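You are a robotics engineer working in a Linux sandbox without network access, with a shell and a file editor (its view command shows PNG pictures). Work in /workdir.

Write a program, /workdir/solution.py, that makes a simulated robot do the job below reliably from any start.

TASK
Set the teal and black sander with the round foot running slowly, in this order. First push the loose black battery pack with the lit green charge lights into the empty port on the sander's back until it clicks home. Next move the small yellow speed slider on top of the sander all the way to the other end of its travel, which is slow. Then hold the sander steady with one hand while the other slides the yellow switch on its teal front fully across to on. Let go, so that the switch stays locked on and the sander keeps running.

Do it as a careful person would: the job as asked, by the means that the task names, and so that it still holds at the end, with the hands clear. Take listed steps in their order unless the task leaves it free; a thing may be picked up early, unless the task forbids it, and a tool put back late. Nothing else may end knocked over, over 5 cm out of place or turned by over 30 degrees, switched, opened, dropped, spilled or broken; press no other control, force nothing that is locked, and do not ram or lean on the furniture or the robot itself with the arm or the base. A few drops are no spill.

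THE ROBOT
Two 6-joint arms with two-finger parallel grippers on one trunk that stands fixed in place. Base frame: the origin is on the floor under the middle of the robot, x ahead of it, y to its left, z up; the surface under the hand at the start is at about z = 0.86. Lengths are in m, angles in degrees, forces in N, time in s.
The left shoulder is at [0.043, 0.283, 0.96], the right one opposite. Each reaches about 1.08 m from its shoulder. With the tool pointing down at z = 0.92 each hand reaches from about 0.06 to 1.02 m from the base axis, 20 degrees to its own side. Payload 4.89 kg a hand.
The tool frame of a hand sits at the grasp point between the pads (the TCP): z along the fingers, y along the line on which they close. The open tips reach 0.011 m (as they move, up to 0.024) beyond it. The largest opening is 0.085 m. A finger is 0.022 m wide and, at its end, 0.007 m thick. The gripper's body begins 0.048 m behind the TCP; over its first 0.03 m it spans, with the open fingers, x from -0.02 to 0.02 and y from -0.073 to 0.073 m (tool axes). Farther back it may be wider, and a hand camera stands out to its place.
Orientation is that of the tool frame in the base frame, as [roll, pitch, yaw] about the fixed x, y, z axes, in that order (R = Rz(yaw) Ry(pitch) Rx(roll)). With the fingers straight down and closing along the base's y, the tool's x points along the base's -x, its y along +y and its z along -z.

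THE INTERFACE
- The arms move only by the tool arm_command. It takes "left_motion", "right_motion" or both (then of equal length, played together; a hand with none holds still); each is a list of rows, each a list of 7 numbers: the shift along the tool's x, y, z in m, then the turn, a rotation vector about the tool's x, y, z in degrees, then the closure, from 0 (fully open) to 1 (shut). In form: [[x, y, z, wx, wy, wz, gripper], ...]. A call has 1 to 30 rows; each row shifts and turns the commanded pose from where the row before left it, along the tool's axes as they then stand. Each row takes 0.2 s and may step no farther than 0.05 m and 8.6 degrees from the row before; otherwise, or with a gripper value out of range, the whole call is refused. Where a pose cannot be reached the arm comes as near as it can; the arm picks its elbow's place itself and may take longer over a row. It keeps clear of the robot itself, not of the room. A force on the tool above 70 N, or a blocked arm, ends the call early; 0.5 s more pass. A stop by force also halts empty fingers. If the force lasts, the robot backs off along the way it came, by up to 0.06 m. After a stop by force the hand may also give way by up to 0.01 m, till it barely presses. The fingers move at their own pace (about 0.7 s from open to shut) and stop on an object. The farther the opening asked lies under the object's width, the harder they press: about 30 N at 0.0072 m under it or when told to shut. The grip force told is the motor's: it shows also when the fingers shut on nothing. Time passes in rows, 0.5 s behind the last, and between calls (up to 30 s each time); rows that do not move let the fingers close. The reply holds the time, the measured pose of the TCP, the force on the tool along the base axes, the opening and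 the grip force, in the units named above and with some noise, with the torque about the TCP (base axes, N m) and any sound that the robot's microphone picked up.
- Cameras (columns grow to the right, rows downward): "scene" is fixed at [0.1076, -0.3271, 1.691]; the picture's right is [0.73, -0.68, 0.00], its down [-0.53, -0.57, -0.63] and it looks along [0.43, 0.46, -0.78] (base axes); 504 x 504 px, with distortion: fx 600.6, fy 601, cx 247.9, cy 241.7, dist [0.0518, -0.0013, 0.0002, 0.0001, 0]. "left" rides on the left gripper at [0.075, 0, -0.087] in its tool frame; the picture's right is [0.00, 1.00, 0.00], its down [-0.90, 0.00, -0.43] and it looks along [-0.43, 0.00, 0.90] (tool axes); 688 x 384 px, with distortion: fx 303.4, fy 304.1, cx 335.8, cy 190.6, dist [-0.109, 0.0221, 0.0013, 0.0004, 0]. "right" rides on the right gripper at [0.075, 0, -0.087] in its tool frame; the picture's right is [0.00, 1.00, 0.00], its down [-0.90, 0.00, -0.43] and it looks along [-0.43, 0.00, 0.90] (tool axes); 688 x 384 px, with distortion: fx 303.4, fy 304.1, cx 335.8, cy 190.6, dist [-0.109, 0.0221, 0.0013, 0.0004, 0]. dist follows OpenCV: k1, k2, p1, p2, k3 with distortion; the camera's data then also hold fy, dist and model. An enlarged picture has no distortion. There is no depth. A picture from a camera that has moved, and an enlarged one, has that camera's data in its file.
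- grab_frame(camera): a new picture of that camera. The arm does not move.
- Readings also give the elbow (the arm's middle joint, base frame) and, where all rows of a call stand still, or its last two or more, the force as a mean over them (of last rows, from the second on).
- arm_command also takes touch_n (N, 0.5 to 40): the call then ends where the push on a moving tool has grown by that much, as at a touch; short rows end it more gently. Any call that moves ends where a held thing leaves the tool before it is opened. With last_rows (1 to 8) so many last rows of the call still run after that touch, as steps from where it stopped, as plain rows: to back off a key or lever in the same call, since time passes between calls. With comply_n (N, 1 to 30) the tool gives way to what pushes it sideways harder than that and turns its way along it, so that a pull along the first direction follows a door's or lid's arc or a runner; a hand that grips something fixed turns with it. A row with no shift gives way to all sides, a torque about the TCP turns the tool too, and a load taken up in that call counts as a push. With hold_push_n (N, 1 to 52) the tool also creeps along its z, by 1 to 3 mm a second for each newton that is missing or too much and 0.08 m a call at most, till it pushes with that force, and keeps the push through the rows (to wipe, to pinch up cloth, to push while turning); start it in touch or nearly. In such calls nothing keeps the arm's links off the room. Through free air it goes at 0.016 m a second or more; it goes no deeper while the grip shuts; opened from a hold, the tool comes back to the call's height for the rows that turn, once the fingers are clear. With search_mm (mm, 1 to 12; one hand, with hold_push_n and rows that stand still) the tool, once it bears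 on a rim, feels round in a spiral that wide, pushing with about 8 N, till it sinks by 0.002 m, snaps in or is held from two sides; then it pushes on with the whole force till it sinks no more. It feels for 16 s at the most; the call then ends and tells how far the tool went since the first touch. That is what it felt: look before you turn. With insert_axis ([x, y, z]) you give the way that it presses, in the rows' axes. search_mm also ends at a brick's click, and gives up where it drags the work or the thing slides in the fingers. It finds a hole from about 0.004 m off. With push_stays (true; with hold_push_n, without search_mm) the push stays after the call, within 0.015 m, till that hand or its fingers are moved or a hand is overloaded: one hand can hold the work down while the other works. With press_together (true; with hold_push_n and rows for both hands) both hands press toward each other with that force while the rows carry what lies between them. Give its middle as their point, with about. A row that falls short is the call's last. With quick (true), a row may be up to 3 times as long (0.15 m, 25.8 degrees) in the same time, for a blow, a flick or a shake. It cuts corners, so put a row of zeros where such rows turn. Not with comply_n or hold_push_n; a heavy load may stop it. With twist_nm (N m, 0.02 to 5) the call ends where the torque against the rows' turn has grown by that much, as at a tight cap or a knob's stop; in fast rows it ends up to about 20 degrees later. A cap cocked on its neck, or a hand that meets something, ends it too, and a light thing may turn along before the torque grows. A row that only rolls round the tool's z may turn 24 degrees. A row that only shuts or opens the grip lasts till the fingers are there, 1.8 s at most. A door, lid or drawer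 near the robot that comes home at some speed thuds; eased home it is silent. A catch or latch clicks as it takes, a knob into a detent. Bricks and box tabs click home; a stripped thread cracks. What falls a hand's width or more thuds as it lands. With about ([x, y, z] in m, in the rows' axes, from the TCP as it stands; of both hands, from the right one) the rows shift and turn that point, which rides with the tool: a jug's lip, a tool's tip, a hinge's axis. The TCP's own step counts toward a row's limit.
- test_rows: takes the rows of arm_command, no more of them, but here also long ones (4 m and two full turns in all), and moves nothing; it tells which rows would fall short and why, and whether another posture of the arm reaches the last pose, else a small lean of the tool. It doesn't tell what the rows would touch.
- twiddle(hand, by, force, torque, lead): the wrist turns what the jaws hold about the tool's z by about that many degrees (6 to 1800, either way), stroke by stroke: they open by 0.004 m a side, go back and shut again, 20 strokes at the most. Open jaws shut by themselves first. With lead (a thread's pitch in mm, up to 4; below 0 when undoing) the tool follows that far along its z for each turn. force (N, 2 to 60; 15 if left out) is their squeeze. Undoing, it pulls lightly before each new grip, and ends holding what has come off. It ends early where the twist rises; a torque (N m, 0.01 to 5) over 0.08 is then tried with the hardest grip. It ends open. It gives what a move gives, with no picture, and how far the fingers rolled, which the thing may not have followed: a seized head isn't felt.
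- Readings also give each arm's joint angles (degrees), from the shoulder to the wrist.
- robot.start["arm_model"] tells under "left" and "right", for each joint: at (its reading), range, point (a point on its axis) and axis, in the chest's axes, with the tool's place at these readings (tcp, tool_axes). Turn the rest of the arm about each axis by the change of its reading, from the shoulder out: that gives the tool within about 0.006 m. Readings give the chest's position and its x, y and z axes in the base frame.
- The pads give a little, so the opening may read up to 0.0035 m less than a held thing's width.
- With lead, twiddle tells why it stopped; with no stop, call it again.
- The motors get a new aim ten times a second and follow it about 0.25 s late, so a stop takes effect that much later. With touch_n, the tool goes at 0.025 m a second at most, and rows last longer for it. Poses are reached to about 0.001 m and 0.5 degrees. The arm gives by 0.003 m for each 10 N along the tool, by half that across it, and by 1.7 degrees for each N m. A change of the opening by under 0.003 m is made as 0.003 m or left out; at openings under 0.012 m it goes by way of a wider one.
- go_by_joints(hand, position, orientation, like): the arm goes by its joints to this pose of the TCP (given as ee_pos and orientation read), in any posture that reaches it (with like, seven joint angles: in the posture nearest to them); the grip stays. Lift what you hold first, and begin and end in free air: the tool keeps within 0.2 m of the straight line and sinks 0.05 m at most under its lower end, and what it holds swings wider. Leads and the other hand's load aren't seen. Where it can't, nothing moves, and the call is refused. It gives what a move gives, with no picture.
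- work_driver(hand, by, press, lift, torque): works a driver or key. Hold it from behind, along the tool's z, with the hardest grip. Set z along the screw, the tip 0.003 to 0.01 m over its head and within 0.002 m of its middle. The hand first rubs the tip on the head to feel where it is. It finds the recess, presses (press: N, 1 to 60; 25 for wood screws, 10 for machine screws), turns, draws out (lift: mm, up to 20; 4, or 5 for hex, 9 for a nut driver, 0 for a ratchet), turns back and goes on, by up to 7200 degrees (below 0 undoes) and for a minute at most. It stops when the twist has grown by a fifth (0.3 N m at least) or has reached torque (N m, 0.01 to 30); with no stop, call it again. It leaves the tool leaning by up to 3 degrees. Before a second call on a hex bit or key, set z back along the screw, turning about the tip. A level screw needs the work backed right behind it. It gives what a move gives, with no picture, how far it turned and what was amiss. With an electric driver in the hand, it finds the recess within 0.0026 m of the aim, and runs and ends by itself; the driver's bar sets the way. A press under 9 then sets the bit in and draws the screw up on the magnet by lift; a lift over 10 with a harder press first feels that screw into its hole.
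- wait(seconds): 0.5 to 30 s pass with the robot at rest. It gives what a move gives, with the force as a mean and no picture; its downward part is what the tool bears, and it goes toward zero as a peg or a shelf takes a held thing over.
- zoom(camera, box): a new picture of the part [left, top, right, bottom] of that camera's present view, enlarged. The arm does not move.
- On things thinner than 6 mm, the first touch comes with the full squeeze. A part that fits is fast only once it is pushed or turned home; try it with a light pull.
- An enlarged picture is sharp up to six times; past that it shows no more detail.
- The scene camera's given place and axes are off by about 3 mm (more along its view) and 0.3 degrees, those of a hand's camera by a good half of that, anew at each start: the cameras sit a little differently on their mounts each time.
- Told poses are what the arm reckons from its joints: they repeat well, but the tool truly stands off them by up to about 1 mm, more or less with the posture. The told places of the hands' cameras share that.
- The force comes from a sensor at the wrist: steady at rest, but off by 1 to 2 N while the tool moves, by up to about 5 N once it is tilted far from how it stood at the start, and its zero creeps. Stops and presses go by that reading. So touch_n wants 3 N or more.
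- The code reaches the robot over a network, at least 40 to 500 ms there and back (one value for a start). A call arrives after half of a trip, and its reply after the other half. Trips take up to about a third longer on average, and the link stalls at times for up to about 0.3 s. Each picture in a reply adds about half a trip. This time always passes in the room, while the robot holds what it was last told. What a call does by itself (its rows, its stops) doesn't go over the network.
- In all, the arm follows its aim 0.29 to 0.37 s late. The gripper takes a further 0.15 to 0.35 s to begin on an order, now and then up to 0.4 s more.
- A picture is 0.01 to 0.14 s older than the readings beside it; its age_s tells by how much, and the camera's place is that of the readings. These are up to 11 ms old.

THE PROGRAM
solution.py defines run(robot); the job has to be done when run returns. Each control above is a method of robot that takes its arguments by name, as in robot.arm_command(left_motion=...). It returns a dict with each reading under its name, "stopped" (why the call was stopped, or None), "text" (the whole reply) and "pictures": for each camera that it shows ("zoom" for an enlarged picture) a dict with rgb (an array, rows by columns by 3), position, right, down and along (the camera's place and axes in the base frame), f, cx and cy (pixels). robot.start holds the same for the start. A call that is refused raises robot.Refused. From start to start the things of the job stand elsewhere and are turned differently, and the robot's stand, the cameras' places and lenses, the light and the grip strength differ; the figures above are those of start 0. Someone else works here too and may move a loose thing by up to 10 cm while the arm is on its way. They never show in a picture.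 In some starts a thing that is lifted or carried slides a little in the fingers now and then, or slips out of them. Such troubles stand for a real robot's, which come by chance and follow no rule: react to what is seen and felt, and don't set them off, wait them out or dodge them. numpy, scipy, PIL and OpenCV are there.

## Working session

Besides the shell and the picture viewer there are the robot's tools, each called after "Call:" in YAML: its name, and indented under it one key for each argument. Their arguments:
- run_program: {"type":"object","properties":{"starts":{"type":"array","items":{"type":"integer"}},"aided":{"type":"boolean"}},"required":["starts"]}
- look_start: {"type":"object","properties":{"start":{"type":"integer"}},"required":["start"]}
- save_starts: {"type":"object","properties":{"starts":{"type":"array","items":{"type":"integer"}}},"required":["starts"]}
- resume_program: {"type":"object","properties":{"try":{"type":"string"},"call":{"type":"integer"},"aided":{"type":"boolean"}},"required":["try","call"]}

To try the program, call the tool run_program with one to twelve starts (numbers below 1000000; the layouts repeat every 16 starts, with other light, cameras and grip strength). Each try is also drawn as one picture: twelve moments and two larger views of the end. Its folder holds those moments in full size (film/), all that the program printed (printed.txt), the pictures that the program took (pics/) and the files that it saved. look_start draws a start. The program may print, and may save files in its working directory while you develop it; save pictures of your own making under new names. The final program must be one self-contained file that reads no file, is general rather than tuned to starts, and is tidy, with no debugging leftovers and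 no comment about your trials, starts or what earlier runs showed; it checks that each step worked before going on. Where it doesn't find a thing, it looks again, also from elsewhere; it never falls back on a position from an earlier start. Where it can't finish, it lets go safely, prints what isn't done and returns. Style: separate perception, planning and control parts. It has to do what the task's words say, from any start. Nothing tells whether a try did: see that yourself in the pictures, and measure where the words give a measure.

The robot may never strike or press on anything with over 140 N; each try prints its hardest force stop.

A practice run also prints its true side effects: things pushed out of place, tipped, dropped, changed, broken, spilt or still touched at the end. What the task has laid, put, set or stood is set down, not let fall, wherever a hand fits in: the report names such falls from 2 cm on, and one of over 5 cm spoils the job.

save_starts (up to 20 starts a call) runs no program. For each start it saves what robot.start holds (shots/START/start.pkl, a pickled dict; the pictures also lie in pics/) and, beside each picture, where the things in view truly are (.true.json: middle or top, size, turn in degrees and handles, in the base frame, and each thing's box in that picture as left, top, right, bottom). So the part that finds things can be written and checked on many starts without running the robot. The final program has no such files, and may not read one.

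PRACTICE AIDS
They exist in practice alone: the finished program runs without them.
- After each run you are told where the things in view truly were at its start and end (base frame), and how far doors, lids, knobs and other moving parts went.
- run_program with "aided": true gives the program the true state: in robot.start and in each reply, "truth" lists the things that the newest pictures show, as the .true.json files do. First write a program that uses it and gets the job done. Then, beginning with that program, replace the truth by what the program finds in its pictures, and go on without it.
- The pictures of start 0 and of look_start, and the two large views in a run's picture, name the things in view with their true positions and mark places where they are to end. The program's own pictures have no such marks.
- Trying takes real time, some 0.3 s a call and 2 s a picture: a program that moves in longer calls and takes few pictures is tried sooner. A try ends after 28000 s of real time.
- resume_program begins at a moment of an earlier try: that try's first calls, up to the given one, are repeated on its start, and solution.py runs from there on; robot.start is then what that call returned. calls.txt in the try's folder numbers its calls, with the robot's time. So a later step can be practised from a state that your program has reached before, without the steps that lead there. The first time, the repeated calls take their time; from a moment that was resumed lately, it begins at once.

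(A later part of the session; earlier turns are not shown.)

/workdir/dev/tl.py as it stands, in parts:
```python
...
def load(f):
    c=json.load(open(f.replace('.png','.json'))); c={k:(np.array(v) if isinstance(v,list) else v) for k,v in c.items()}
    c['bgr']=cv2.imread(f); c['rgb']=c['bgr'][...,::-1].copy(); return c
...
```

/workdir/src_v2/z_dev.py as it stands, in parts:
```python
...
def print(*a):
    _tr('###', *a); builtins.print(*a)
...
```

```bash
cd /workdir; cat src/d_ctrl.py
```

```text
# ======================================================================================
# Control: the hands
# ======================================================================================

ATTEMPTS = 8
SHUT = 0.0
GIVE = 0.0005                           # how far the arm yields to a newton along the tool
BATTERY_WEIGHT = 3.6                    # N


class Mishap(Exception):
    """A step did not go as planned."""


def steps_between(here, goal, count):
    """Equal steps on the straight line, each as a shift and a turn in the tool's own axes."""
    spin = Rotation.from_matrix(here.R.T @ goal.R).as_rotvec() / count
    axes = [here.R @ Rotation.from_rotvec(done * spin).as_matrix() for done in range(count)]
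    return [np.r_[(goal.p - here.p) @ now / count, np.degrees(spin)] for now in axes]


class Hands:
    """Moves one hand at a time, always from where it is measured to be."""

    def __init__(self, robot):
        self.robot = robot
        self.reading = robot.start
        self.asked = {hand: FULL_OPENING for hand in HANDS}
        self.heard = ""

    def pose(self, hand):
        axes = Rotation.from_euler("xyz", self.reading[hand + "_orientation"], degrees=True)
        return Pose(self.reading[hand + "_ee_pos"], axes.as_matrix())

    def opening(self, hand):
        return self.reading[hand + "_opening"]

    def force(self, hand):
        return self.reading.get(hand + "_mean force", self.reading[hand + "_contact_force"])

    def upward_force(self, hand):
        return self.force(hand)[2]

    def grips(self, hand, width):
        return self.asked[hand] == SHUT and abs(self.opening(hand) - width) < 0.004

    def picture(self, hand):
        return self.robot.grab_frame(camera=hand)["pictures"][hand]

    def can_reach(self, goals):
        """Ask, without moving, whether the (hand, pose) goals can be reached one after another."""
        poses = {hand: self.pose(hand) for hand in HANDS}
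        motions = {hand + "_motion": [[0.0] * 7 for _ in goals] for hand in HANDS}
        for number, (hand, goal) in enumerate(goals):
            motions[hand + "_motion"][number][:6] = steps_between(poses[hand], goal, 1)[0].tolist()
            poses[hand] = goal
        try:
            return "fall short" not in self.robot.test_rows(**motions)["text"]
        except self.robot.Refused:
            return False

    def _play(self, hand, way, step, touch=None):
        """Go through the poses and rest a moment; tell why the move was stopped, if it was."""
        steps = []
        for here, goal in zip([self.pose(hand), *way], way):
            distance, angle = here.gap(goal)
            steps += steps_between(here, goal, max(1, math.ceil(max(distance / step, angle / 7.0))))
        closure = 1 - self.asked[hand] / FULL_OPENING
        rows = [[*change.tolist(), closure] for change in steps + [np.zeros(6)] * (2 if way else 3)]
        guard = {} if touch is None else {"touch_n": touch}
        for first in range(0, len(rows), 30):
            try:
                motion = {hand + "_motion": rows[first:first + 30]}
                self.reading = self.robot.arm_command(**motion, **guard)
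            except self.robot.Refused as refusal:
                raise Mishap(f"a move was refused: {refusal}") from refusal
            lines = self.reading["text"].splitlines()
            self.heard += " ".join(line for line in lines if "heard" in line)
            if self.reading["stopped"]:
                return self.reading["stopped"]
        return None

    def check_arrival(self, hand, goal):
        if self.pose(hand).gap(goal)[0] > 0.008:
            raise Mishap(f"the {hand} hand fell short of its goal")

    def move(self, hand, *way, step=0.03, touch=None):
        """Go through the poses, which are meant to lie in free air."""
        stopped = self._play(hand, way, step, touch)
        if stopped:
            raise Mishap(stopped)
        self.check_arrival(hand, way[-1])

    def place(self, hand, goal, touch=None):
        """Move to a pose, and take out what error is left."""
        for _ in range(3):
            self.move(hand, goal, step=0.01, touch=touch)
            if np.linalg.norm((self.pose(hand).p - goal.p)[:2]) < 0.0005:
                break

    def feel(self, hand, goal, force, step=0.002):
        """Go slowly towards a pose; tell whether something met the hand with that force."""
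        stopped = self._play(hand, [goal], step, force)
        if stopped and "as much as was asked" not in stopped:
            raise Mishap(stopped)
        return bool(stopped)

    def nudge(self, hand, height, step=0.003):
        """Shift the hand's aim up or down, whatever it bears on and as far as the arm reaches."""
        stopped = self._play(hand, [self.pose(hand).raised(height)], step)
        if stopped:
            raise Mishap(stopped)

    def set_opening(self, hand, opening):
        if opening != self.asked[hand] or abs(opening - self.opening(hand)) > 0.003:
            self.asked[hand] = opening
            self._play(hand, [], None)


# ======================================================================================
# Control: the job
# ======================================================================================

class Job:
    """The top hand brings the battery and sets the slider while the front hand steadies the
    sander; then the top hand holds the sander and the front hand works the switch."""

    def __init__(self, robot):
        self.hands = Hands(robot)
        self.top, self.front = "right", "left"
        self.sander = None
        self.battery = None             # where it stands loose
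        self.held = None                # its pose in the top hand, while it is held
        self.seated = False
        self.unladen = 0.0              # the top hand's force reading before it took the battery
        self.put_down_way = []          # leads the held battery back over a place that can take it
        self.knob_ways = {}             # which way along its slot each knob is to go
        self.mount_error = {hand: np.zeros(3) for hand in HANDS}
        self.mount_support = {hand: GOOD_SUPPORT for hand in HANDS}

    # ---- looking ----

    def known_things(self):
        things = [gripper_at(self.hands.pose(hand), self.hands.opening(hand)) for hand in HANDS]
        if self.held:
            self.battery = Thing(BATTERY, self.hands.pose(self.top) @ self.held)
        elif self.seated and self.sander:
            self.battery = Thing(BATTERY, self.sander.pose @ SEAT)
        return things + [thing for thing in (self.sander, self.battery) if thing]

    def view(self, hand):
        """A new picture, with the camera's place corrected by how it sees its fingertips."""
        picture, tool = self.hands.picture(hand), self.hands.pose(hand)
        if self.hands.opening(hand) > FULL_OPENING - 0.001 and self.mount_support[hand] < 0.85:
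            tips = fingertips_seen(View(picture), tool)
            if tips.support > self.mount_support[hand]:
                self.mount_support[hand] = tips.support
                self.mount_error[hand] = tool.local(tips.pose.p)
        position = picture["position"] - tool.R @ self.mount_error[hand]
        return View(dict(picture, position=position), self.known_things())

    def survey(self):
        """Find the sander and the battery, from one viewpoint after another."""
        self.sander = self.battery = None
        unsearched = []
        for pose in SURVEY_POSES:
            self.hands.move("right", pose)
            unsearched.append(self.view("right"))
            self.sander = self.sander or find_sander(unsearched[-1])
            while self.sander and unsearched and not self.battery:
                view = unsearched.pop()
                view.known.append(self.sander)
                self.battery = find_battery(view, self.sander)
            if self.sander and (self.battery or self.seated):
                return
        raise Mishap(f"the {'battery' if self.sander else 'sander'} was not found")

    def choose_roles(self):
        choices = role_choices(self.sander)
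        workable = (roles for roles in choices
                    if self.hands.can_reach(key_poses(self.sander, *roles)))
        self.top, self.front = next(workable, choices[0])
        if self.front == "right":
            self.hands.move("right", PARKED["right"])

    def measure_sander(self, view):
        """Bring the sander's pose up to date, and tell how far it has changed."""
        gripped = self.hands.grips(self.top, CAP_SIZE[1])
        sander = follow(self.sander, [view], GRIPPED if gripped else LOOSE)
        if sander is None:
            raise Mishap("the sander is not where it was")
        shift, self.sander = self.sander.pose.gap(sander.pose)[0], sander
        return shift

    def glance_at_sander(self):
        """Where the parked front hand can see the sander, check that it has not been moved."""
        view = self.view(self.front)
        seen = follow(self.sander, [view]) or find_sander(view)
        if seen:
            distance, angle = self.sander.pose.gap(seen.pose)
            if distance > 0.02 or angle > 10:
                raise Mishap("the sander has been moved")

    def measure_held(self, view):
        """Measure how the battery lies in the hand."""
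        hand = self.hands.pose(self.top)
        battery = follow_held(Thing(BATTERY, hand @ self.held), view)
        if battery is None or not self.hands.grips(self.top, BATTERY_SIZE[1]):
            raise Mishap("the battery is not in the hand")
        self.held = hand.inverse() @ battery.pose
        tilt = math.degrees(math.acos(min(1.0, -self.held.R[2, 2])))
        if abs(self.held.p[0]) > 0.012 or self.held.p[2] > GRASP_HEIGHT + 0.016 or tilt > 10:
            raise Mishap("the battery lies badly in the hand")

    def measure_both(self):
        """One picture serves for both things, so that the camera's own error drops out."""
        view = self.view(self.top)
        self.measure_held(view)
        self.measure_sander(view)

    # ---- holding the sander ----

    def take_hold(self, hand, plan, distance):
        """Line up till a look from that distance finds the sander unmoved, then grip its cap."""
        hands = self.hands
        hands.set_opening(hand, FULL_OPENING)
        for _ in range(4):
            hands.move(hand, plan(self.sander).shifted(z=-distance))
            if self.measure_sander(self.view(hand)) < 0.008:
                break
        else:
            raise Mishap("the sander does not stay put")
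        goal = plan(self.sander)
        hands.move(hand, goal.shifted(z=-0.05), goal, step=0.005, touch=5)
        hands.set_opening(hand, SHUT)
        if not hands.grips(hand, CAP_SIZE[1]):
            raise Mishap(f"the {hand} hand missed the sander's cap")

    def hold_from_front(self):
        if not self.hands.grips(self.front, CAP_SIZE[1]):
            self.take_hold(self.front, front_hold, 0.09)

    # ---- the battery ----

    def grip_battery(self, plan, width):
        """Line up till a look from above finds the battery unmoved, then grip it."""
        hands, top = self.hands, self.top
        hands.set_opening(top, FULL_OPENING)
        for _ in range(5):
            above = plan(self.battery).raised(0.06)
            if hands.pose(top).p[2] > CLEAR_Z - 0.03:
                hands.move(top, above.raised(CLEAR_Z - above.p[2]))
            hands.move(top, above, step=0.01, touch=8)
            view = self.view(top)
            self.battery = follow(self.battery, [view]) or find_battery(view, self.sander)
            if self.battery is None:
                raise Mishap("the battery is not where it was")
            distance, angle = above.gap(plan(self.battery).raised(0.06))
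            if distance < 0.006 and angle < 5:
                break
        else:
            raise Mishap("the battery does not stay put")
        self.unladen = hands.upward_force(top)
        goal = plan(self.battery)
        hands.move(top, goal.raised(0.04), goal, step=0.005, touch=5)
        hands.set_opening(top, SHUT)
        if not hands.grips(top, width):
            raise Mishap("the hand missed the battery")
        self.held = hands.pose(top).inverse() @ self.battery.pose
        self.put_down_way = []

    def pick_battery(self):
        self.grip_battery(battery_grasp, BATTERY_SIZE[1])
        self.measure_held(self.view(self.top))

    def draw_battery_clear(self):
        """Take the battery by its ends, and set it down farther from the sander."""
        self.grip_battery(lambda battery: end_grasp(battery, self.sander), BATTERY_SIZE[0])
        lifted = self.hands.pose(self.top).raised(CARRY_HEIGHT / 2)
        self.hands.move(self.top, lifted, step=0.005, touch=12)
        self.carry(lifted.shifted(x=0.025), lifted.shifted(x=0.05))
        self.put_battery_down()
        self.release_battery()

    def release_battery(self):
        self.hands.set_opening(self.top, FULL_OPENING)
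        self.battery, self.held = Thing(BATTERY, self.hands.pose(self.top) @ self.held), None
        self.hands.move(self.top, self.hands.pose(self.top).raised(0.05), step=0.01)

    def check_weight(self):
        if self.unladen - self.hands.upward_force(self.top) < BATTERY_WEIGHT / 2:
            raise Mishap("the battery does not hang free in the hand")

    def carry(self, *way):
        """Carry the battery leg by leg. Stop at any jolt, and go on only if it still hangs free."""
        jolts = 0
        for goal in way:
            while self.hands.feel(self.top, goal, force=3.5, step=0.01):
                self.check_weight()
                jolts += 1
                if jolts > 3 or np.linalg.norm(self.hands.force(self.top)[:2]) > 3.0:
                    raise Mishap("something is in the battery's way")
            self.hands.check_arrival(self.top, goal)
            self.check_weight()

    def carry_over_seat(self):
        hands, top = self.hands, self.top
        self.glance_at_sander()
        lifted = hands.pose(top).raised(CARRY_HEIGHT)
        hands.move(top, lifted, step=0.005, touch=12)
        self.check_weight()
        self.carry(*carry_way(self.sander, lifted))
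        self.carry(beside_seat(self.sander, self.held))
        self.measure_both()
        self.put_down_way = [beside_seat(self.sander, self.held)]
        self.carry(*self.put_down_way, seating(self.sander, self.held).raised(HOVER))
        self.put_down_way = []

    def press_home(self):
        """Set the battery on its seat and press it in; tell if it slid in the fingers instead."""
        hands, top = self.hands, self.top
        self.measure_both()
        seat = seating(self.sander, self.held)
        hands.place(top, seat.raised(0.006), touch=6)
        hanging = hands.upward_force(top)
        if not hands.feel(top, seat.raised(-0.012), force=5):
            raise Mishap("the battery did not meet the port")
        hands.heard, level = "", hands.pose(top).p[2]
        for _ in range(10):
            hands.nudge(top, -0.002)
            push, sunk = hands.upward_force(top) - hanging, level - hands.pose(top).p[2]
            if "snap" in hands.heard or push > 30 or sunk > 0.004:
                break
        hands.nudge(top, (push - 2) * GIVE)
        return "snap" not in hands.heard and sunk > 0.004

    def press_with_fingertips(self):
        """Press on the battery's top with the hand shut; tell whether it was heard to latch."""
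        hands, top = self.hands, self.top
        hands.set_opening(top, SHUT)
        height = BATTERY_SIZE[2] / 2 + TIP_LENGTH - GRASP_HEIGHT
        touching = battery_grasp(self.battery).raised(height)
        hands.heard = ""
        hands.feel(top, touching.raised(-0.025), force=28)
        hands.move(top, touching.raised(0.03), step=0.01)
        return "snap" in hands.heard

    def holds_against_pull(self):
        """Pull lightly: a latched battery stays down under clearly more than its weight."""
        hands, top = self.hands, self.top
        level = hands.pose(top).p[2]
        for count in range(1, 9):
            hands.nudge(top, 0.001)
            risen = hands.pose(top).p[2] - level > 0.003
            held_down = self.unladen - hands.upward_force(top) > BATTERY_WEIGHT + 2.5
            if risen or held_down:
                break
        hands.nudge(top, -0.001 * count)
        return held_down and not risen

    def seat_battery(self):
        if self.seated:
            return
        if lies_on_port(self.sander, self.battery):
            self.hold_from_front()
            self.pick_battery()
            self.hands.nudge(self.top, HOVER / 2)
        else:
            if not room_for_fingers(self.sander, battery_grasp(self.battery)):
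                self.draw_battery_clear()
            self.pick_battery()
            self.carry_over_seat()
            self.hold_from_front()
        slid = self.press_home()
        self.seated = self.holds_against_pull()
        self.release_battery()
        if slid and not self.seated:
            self.seated = self.press_with_fingertips()
        if not self.seated:
            raise Mishap("the battery did not latch")

    # ---- the knobs ----

    def read_knob(self, hand, knob):
        """Look at a knob from a little way off, and tell where it is in its slot."""
        for distance in (0.045, 0.07):
            self.hands.move(hand, at_knob(self.sander, knob, 0.0).shifted(z=-distance), step=0.015)
            self.measure_sander(self.view(hand))
            if self.sander.knobs_seen[knob]:
                return self.sander.knobs[knob]
        raise Mishap("the knob is not to be seen")

    def check_knob(self, hand, knob):
        if self.read_knob(hand, knob) * self.knob_ways[knob] < KNOB_TRAVEL / 2 - 0.0015:
            raise Mishap("the knob is not at the end of its travel")

    def slide_knob(self, hand, knob):
        """Push a knob away from the end at which it was first seen, till its stop is felt."""
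        hands = self.hands
        start = self.read_knob(hand, knob)
        end = self.knob_ways.setdefault(knob, -np.sign(start)) * KNOB_TRAVEL / 2
        hands.set_opening(hand, STRADDLE)
        hands.move(hand, at_knob(self.sander, knob, start).shifted(z=-0.02), step=0.01)
        hands.move(hand, at_knob(self.sander, knob, start), step=0.004, touch=5)
        beyond = end + np.sign(end) * ((STRADDLE - KNOB_WIDTH) / 2 + 0.008)
        stop_felt = hands.feel(hand, at_knob(self.sander, knob, beyond), force=6)
        clear = at_knob(self.sander, knob, end)
        hands.move(hand, clear, clear.shifted(z=-0.025), step=0.006)
        if not stop_felt:
            raise Mishap("the knob's stop was not felt")
        self.check_knob(hand, knob)

    def set_speed(self):
        self.hold_from_front()
        self.slide_knob(self.top, SLIDER)

    def switch_on(self):
        self.withdraw(self.front)
        self.take_hold(self.top, top_hold, 0.07)
        self.hands.move(self.front, front_hold(self.sander).shifted(z=-0.08))
        self.slide_knob(self.front, SWITCH)
        self.withdraw(self.top)
        self.check_knob(self.front, SWITCH)

    # ---- letting go ----

    def put_battery_down(self):
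        hands, top = self.hands, self.top
        if self.put_down_way:
            hands.move(top, *self.put_down_way, step=0.01, touch=8)
        here = hands.pose(top)
        hands.feel(top, here.raised(BENCH_Z + BATTERY_SIZE[2] / 2 - here.p[2]), force=7, step=0.004)

    def rise(self, hand):
        height = CLEAR_Z - self.hands.pose(hand).p[2]
        if height > 0.005:
            self.hands.nudge(hand, height, step=0.015)

    def withdraw(self, hand):
        """Open a shut hand, and draw it back along its fingers if it is among the things."""
        hands = self.hands
        if hands.asked[hand] == SHUT:
            hands.set_opening(hand, FULL_OPENING)
        here = hands.pose(hand)
        if here.R[2, 2] < -0.9:
            self.rise(hand)
        elif here.p[2] < CLEAR_Z - 0.03:
            hands.move(hand, here.shifted(z=-0.08), step=0.015)

    def park(self, hand):
        self.rise(hand)
        self.hands.move(hand, PARKED[hand])
        self.hands.set_opening(hand, FULL_OPENING)

    def let_go(self):
        """Set down what is held, and park both hands clear of everything."""
        actions = [(self.withdraw, self.top), (self.withdraw, self.front),
                   (self.park, self.front), (self.park, self.top)]
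        if self.held and self.hands.opening(self.top) > BATTERY_SIZE[1] / 2:
            actions.insert(0, (self.put_battery_down,))
        self.held = None
        for action, *arguments in actions:
            try:
                action(*arguments)
            except Mishap as mishap:
                print("While letting go:", mishap)


def run(robot):
    job = Job(robot)
    steps = [("pushing the battery home", job.seat_battery),
             ("setting the speed slider", job.set_speed),
             ("switching the sander on", job.switch_on)]
    job.let_go()
    for _ in range(ATTEMPTS):
        try:
            job.survey()
            job.choose_roles()
            while steps:
                steps[0][1]()
                steps.pop(0)
        except Mishap as mishap:
            print(f"While {steps[0][0]}: {mishap}")
        job.let_go()
        if not steps:
            print("The sander runs slowly.")
            return
    print("Not done: " + "; ".join(name for name, _ in steps))
```

```bash
cd /workdir; cat src/c_plan.py; cat dev/mont.py; cat src/z_dev.py; cat mk.sh
```

```text
# ======================================================================================
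# Planning
# ======================================================================================

DOWN = np.diag([-1.0, 1.0, -1.0])       # fingers down, camera on the robot's side
FROM_FRONT = turn("y", -60) @ DOWN      # fingers pointing ahead and down
PARKED = {"left": Pose([0.45, 0.32, 1.17], DOWN), "right": Pose([0.45, -0.32, 1.17], DOWN)}
SURVEY_POSES = [Pose(place, DOWN) for place in (
    [0.54, -0.05, 1.17], [0.38, -0.03, 1.15], [0.66, -0.08, 1.17], [0.48, 0.06, 1.20],
    [0.56, -0.22, 1.17], [0.27, -0.10, 1.17])]

CLEAR_Z = BENCH_Z + 0.22                # a hand at this height is above all things
GRASP_HEIGHT = 0.011                    # TCP above the battery's middle
CARRY_HEIGHT = 0.018                    # battery above the bench
CARRY_LEG = 0.04                        # way between two checks that it is still held
CARRY_END = np.array([0.06, -0.135])    # where the battery leaves the bench, in the sander's frame
HOVER = 0.02                            # battery above its seat
STRADDLE = 0.032                        # opening that takes a knob loosely between the tips
TIP_LENGTH = 0.0225                     # fingertips beyond the TCP when the jaws are narrow


def battery_grasp(battery):
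    """From above, across its width, with the camera on the robot's side."""
    yaw = (battery.pose.yaw + 90.0) % 180.0 - 90.0
    return Pose(battery.pose.p, turn("z", yaw) @ DOWN).raised(GRASP_HEIGHT)


def end_grasp(battery, sander):
    """From above, by its ends, with the camera on the side away from the sander."""
    grasp = battery_grasp(battery)
    return grasp @ Pose([0, 0, 0], turn("z", -90 if grasp.local(sander.pose.p)[1] > 0 else 90))


def room_for_fingers(sander, grasp):
    """Whether the open fingers can come straight down to the grasp without meeting the sander."""
    profile = ((0.053, 0.018), (0.063, -0.005), (0.077, -0.04))
    corners = grasp.at([[x, side * y, z] for x in (-0.016, 0.016) for side in (-1, 1)
                        for y, z in profile])
    upwards = np.array([[0.0, 0.0, 1.0]])
    return all(np.isinf(solid.reach_of(corner, upwards)[0])
               for solid in SANDER for corner in sander.pose.local(corners))


def on_sander(sander, place, axes=DOWN):
    return sander.pose @ Pose(place, axes)


def front_hold(sander):
    return on_sander(sander, CAP_CENTRE - [0.02, 0.0, 0.0], FROM_FRONT)


def top_hold(sander):
    return on_sander(sander, CAP_CENTRE + [0.012, 0.0, 0.006])


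def at_knob(sander, knob, place):
    """The fingertips on either side of a knob that is at that place in its slot."""
    if knob == SLIDER:
        cap_top = CAP_CENTRE[2] + CAP_SIZE[2] / 2
        tips = on_sander(sander, [KNOB_PLACES[knob][0], place, cap_top + 0.004])
    else:
        tips = on_sander(sander, KNOB_PLACES[knob] + [-0.0005, place, -0.002], FROM_FRONT)
    return tips.shifted(z=-TIP_LENGTH)


def carry_way(sander, hand):
    """Short legs, low over the bench and round the sander's front, to the right of its port."""
    start = sander.pose.local(hand.p)
    radius, end_radius = np.hypot(*start[:2]), np.hypot(*CARRY_END)
    angle, end_angle = (math.atan2(y, x) % (2 * math.pi) for x, y in (start[:2], CARRY_END))
    length = math.hypot(end_radius - radius, (end_angle - angle) * max(radius, end_radius))
    count = max(1, math.ceil(length / CARRY_LEG))
    way = []
    for share in np.linspace(0, 1, count + 1)[1:]:
        r = max(radius + share * (end_radius - radius), end_radius)
        a = angle + share * (end_angle - angle)
        way.append(on_sander(sander, [r * math.cos(a), r * math.sin(a), start[2]]))
    return way


def seating(sander, held):
    """The hand pose that puts the battery, as it lies in the hand, on its seat."""
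    same_way_round = held.R[0, 0] < 0
    seat = sander.pose @ SEAT @ Pose([0, 0, 0], turn("z", 0 if same_way_round else 180))
    return seat @ held.inverse()


def beside_seat(sander, held):
    """From here the battery goes straight sideways till it is over its seat."""
    over = seating(sander, held).raised(HOVER)
    return Pose(over.p + sander.pose.R @ [0.002, -0.12, 0.0], over.R)


def lies_on_port(sander, battery):
    return np.linalg.norm(battery.pose.p - sander.pose.at(SEAT.p)) < 0.04


def role_choices(sander):
    """(top hand, front hand): by preference the front hand is the one that the sander faces."""
    choices = [("right", "left"), ("left", "right")]
    return choices[::-1] if sander.pose.yaw > 7.0 else choices


def key_poses(sander, top, front):
    """The poses in which the arms stretch farthest or come nearest to each other."""
    held = Pose([0.0, 0.0, GRASP_HEIGHT], DOWN)
    return [(front, PARKED[front]),
            (top, beside_seat(sander, held)),
            (top, seating(sander, held).raised(HOVER)),
            (front, front_hold(sander).shifted(z=-0.11)),
            (front, front_hold(sander)),
            (top, top_hold(sander)),
            (front, at_knob(sander, SWITCH, 0.0).shifted(z=-0.07))]


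import cv2,glob,numpy as np,sys
def mont(fs,out='v/a.png',cols=2,W=688,H=384,gamma=0.7):
    ims=[]
    for f in fs:
        i=cv2.imread(f) if isinstance(f,str) else f
        if i.shape[1]>i.shape[0]*1.3: i=i[::-1,::-1]
        s=min(W/i.shape[1],H/i.shape[0]); i=cv2.resize(i,None,fx=s,fy=s,interpolation=cv2.INTER_AREA)[:H,:W]
        i=(255*(i/255.)**gamma).astype('uint8')
        i=cv2.copyMakeBorder(i,0,H-i.shape[0],0,W-i.shape[1],0)
        if isinstance(f,str): cv2.putText(i,f.split('/')[1][:14]+' '+f.split('/')[-1][:-4],(4,14),0,0.45,(255,0,255),1)
        ims.append(i)
    while len(ims)%cols: ims.append(np.zeros_like(ims[0]))
    cv2.imwrite(out,np.vstack([np.hstack(ims[i:i+cols]) for i in range(0,len(ims),cols)]))
if __name__=='__main__': mont(sys.argv[1:])


# ---- development logging ----
import pickle, sys, builtins
_T = ['']
def _tr(*a, end='\n'):
    _T[-1] += ' '.join(map(str, a))
    if end: _T.append('')
def print(*a):
    _tr('###', *a); builtins.print(*a)
class _Log:
    def __init__(s, robot):
        s.r = robot; s.start = robot.start; s.Refused = robot.Refused; s.log = [('start', {}, s.slim(robot.start))]
    def slim(s, rep):
        d = dict(rep); d['pictures'] = {k: {a: b for a, b in v.items() if a != 'rgb'} for k, v in rep.get('pictures', {}).items()}; return d
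    def __getattr__(s, name):
        def call(**kw):
            rep = getattr(s.r, name)(**kw); s.log.append((name, kw, s.slim(rep)))
            f = sys._getframe(1); st = []
            while f and f.f_code.co_name not in ('_run', 'run'):
                if not f.f_code.co_name.startswith(('_', '<')): st.append(f.f_code.co_name)
                f = f.f_back
            s.log[-1][2]['stack'] = st[::-1]
            h = 'left' if 'left_motion' in kw or kw.get('camera') == 'left' else 'right'
            heard = ' '.join(l for l in rep['text'].splitlines() if 'heard' in l)
            if name == 'test_rows': _tr('     TEST', rep['text'][:200]); return rep
            if name == 'grab_frame': _tr(f"{len(s.log)-1:3d}  PICTURE {kw['camera']} {'/'.join(st[::-1][-4:-1])}", end='')
            else: F = rep.get(h + '_mean force', rep[h + '_contact_force'])
            if name != 'grab_frame': _tr(f"{len(s.log)-1:3d} {rep['t']:6.1f} {'/'.join(st[::-1][-3:]):48s} {h[0]} {rep[h+'_ee_pos']} {rep[h+'_orientation']} F{np.round(F,1).tolist()} o{rep[h+'_opening']} {heard} {(rep['stopped'] or '')[:90]}")
            if 'truth' in rep and name == 'grab_frame':
                T = {t['name']: t for t in rep['truth'] if abs(t['centre'][1]) < 0.6}
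                o = ''
                for k in ('used sanding disc', 'sander', 'battery pack', 'sander speed slider', 'sander switch'):
                    if k in T: o += f" {k.split()[-1]} " + (f"{T[k]['now']}" if 'now' in T[k] and k.startswith('sander ') else f"{T[k]['centre']} {T[k]['yaw']} t{T[k].get('tilt')}")
                _tr('  TRUE', o, end='')
            if name == 'grab_frame': _tr()
            return rep
        return call
def _spy(name):
    g = globals()[name]
    def f(*a, **k):
        t = g(*a, **k)
        _tr('        ' + name, 'None' if t is None else f"{'S' if t.solids is SANDER else 'B'} {np.round(t.pose.p,4).tolist()} yaw {t.pose.yaw:.2f} tilt {np.round(np.degrees(t.pose.R[2,:2]),1).tolist()} k {np.round(t.knobs*1e3,1).tolist()} {t.knobs_seen} sup {t.support:.2f}")
        return t
    globals()[name] = f
for _n in ('find_sander', 'find_battery', 'follow', 'follow_held', 'fingertips_seen'): _spy(_n)
_run = run
def run(robot):
    L = _Log(robot)
    try: _run(L)
    finally:
        pickle.dump(L.log, open('log.pkl', 'wb'))
        open('trace.txt', 'w').write('\n'.join(_T))
#!/bin/bash
cd /workdir; cat src/a_head.py src/b_percep.py src/c_plan.py src/d_ctrl.py > solution.py
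if [ "$1" != final ]; then cat src/z_dev.py >> solution.py; fi
if [ "$1" == fault ]; then cat src/z_fault.py >> solution.py; fi
python3 -c "import ast;exec(open('solution.py').read())" && wc -l solution.py
```

View /workdir/runs/030_start2013/film.png

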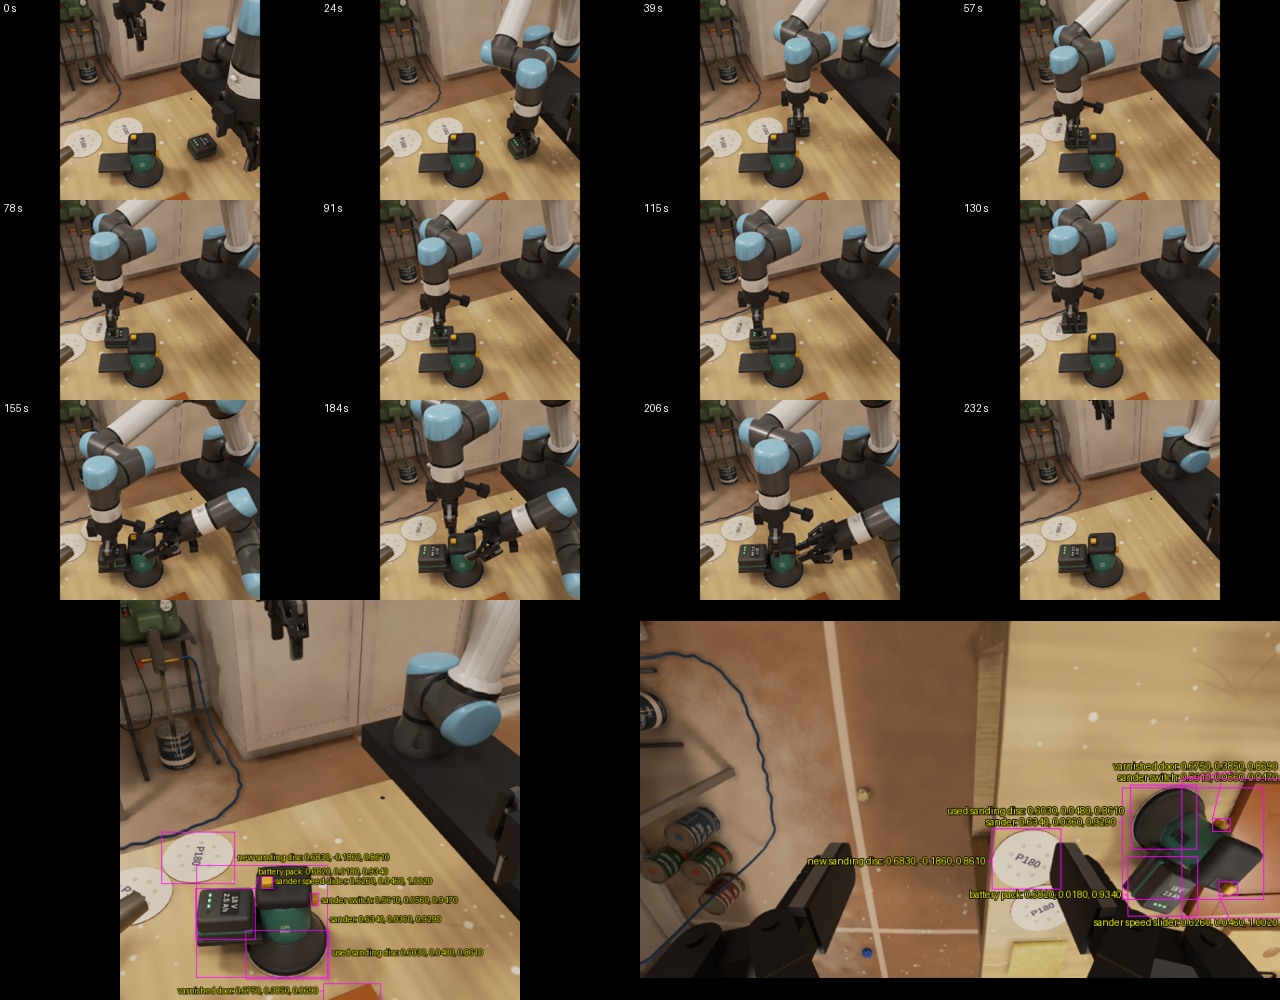

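```bash
cd /workdir; R=runs/030_start2013; python3 dev/mont.py $R/pics/014_right.png $R/pics/031_right.png $R/pics/046_right.png $R/pics/050_right.png $R/film/02_39s.png $R/film/03_57s.png; for n in 010 014 031 046 050; do python3 -c "
import json;d=json.load(open('$R/pics/${n}_right.json'));print('$n',d['position'])"; done
```

```text
010 [0.3255, 0.0491, 1.0417]
014 [0.326, 0.0499, 0.9799]
031 [0.5734, -0.068, 1.0529]
046 [0.5719, -0.0668, 1.0393]
050 [0.5726, -0.0676, 0.9821]
```

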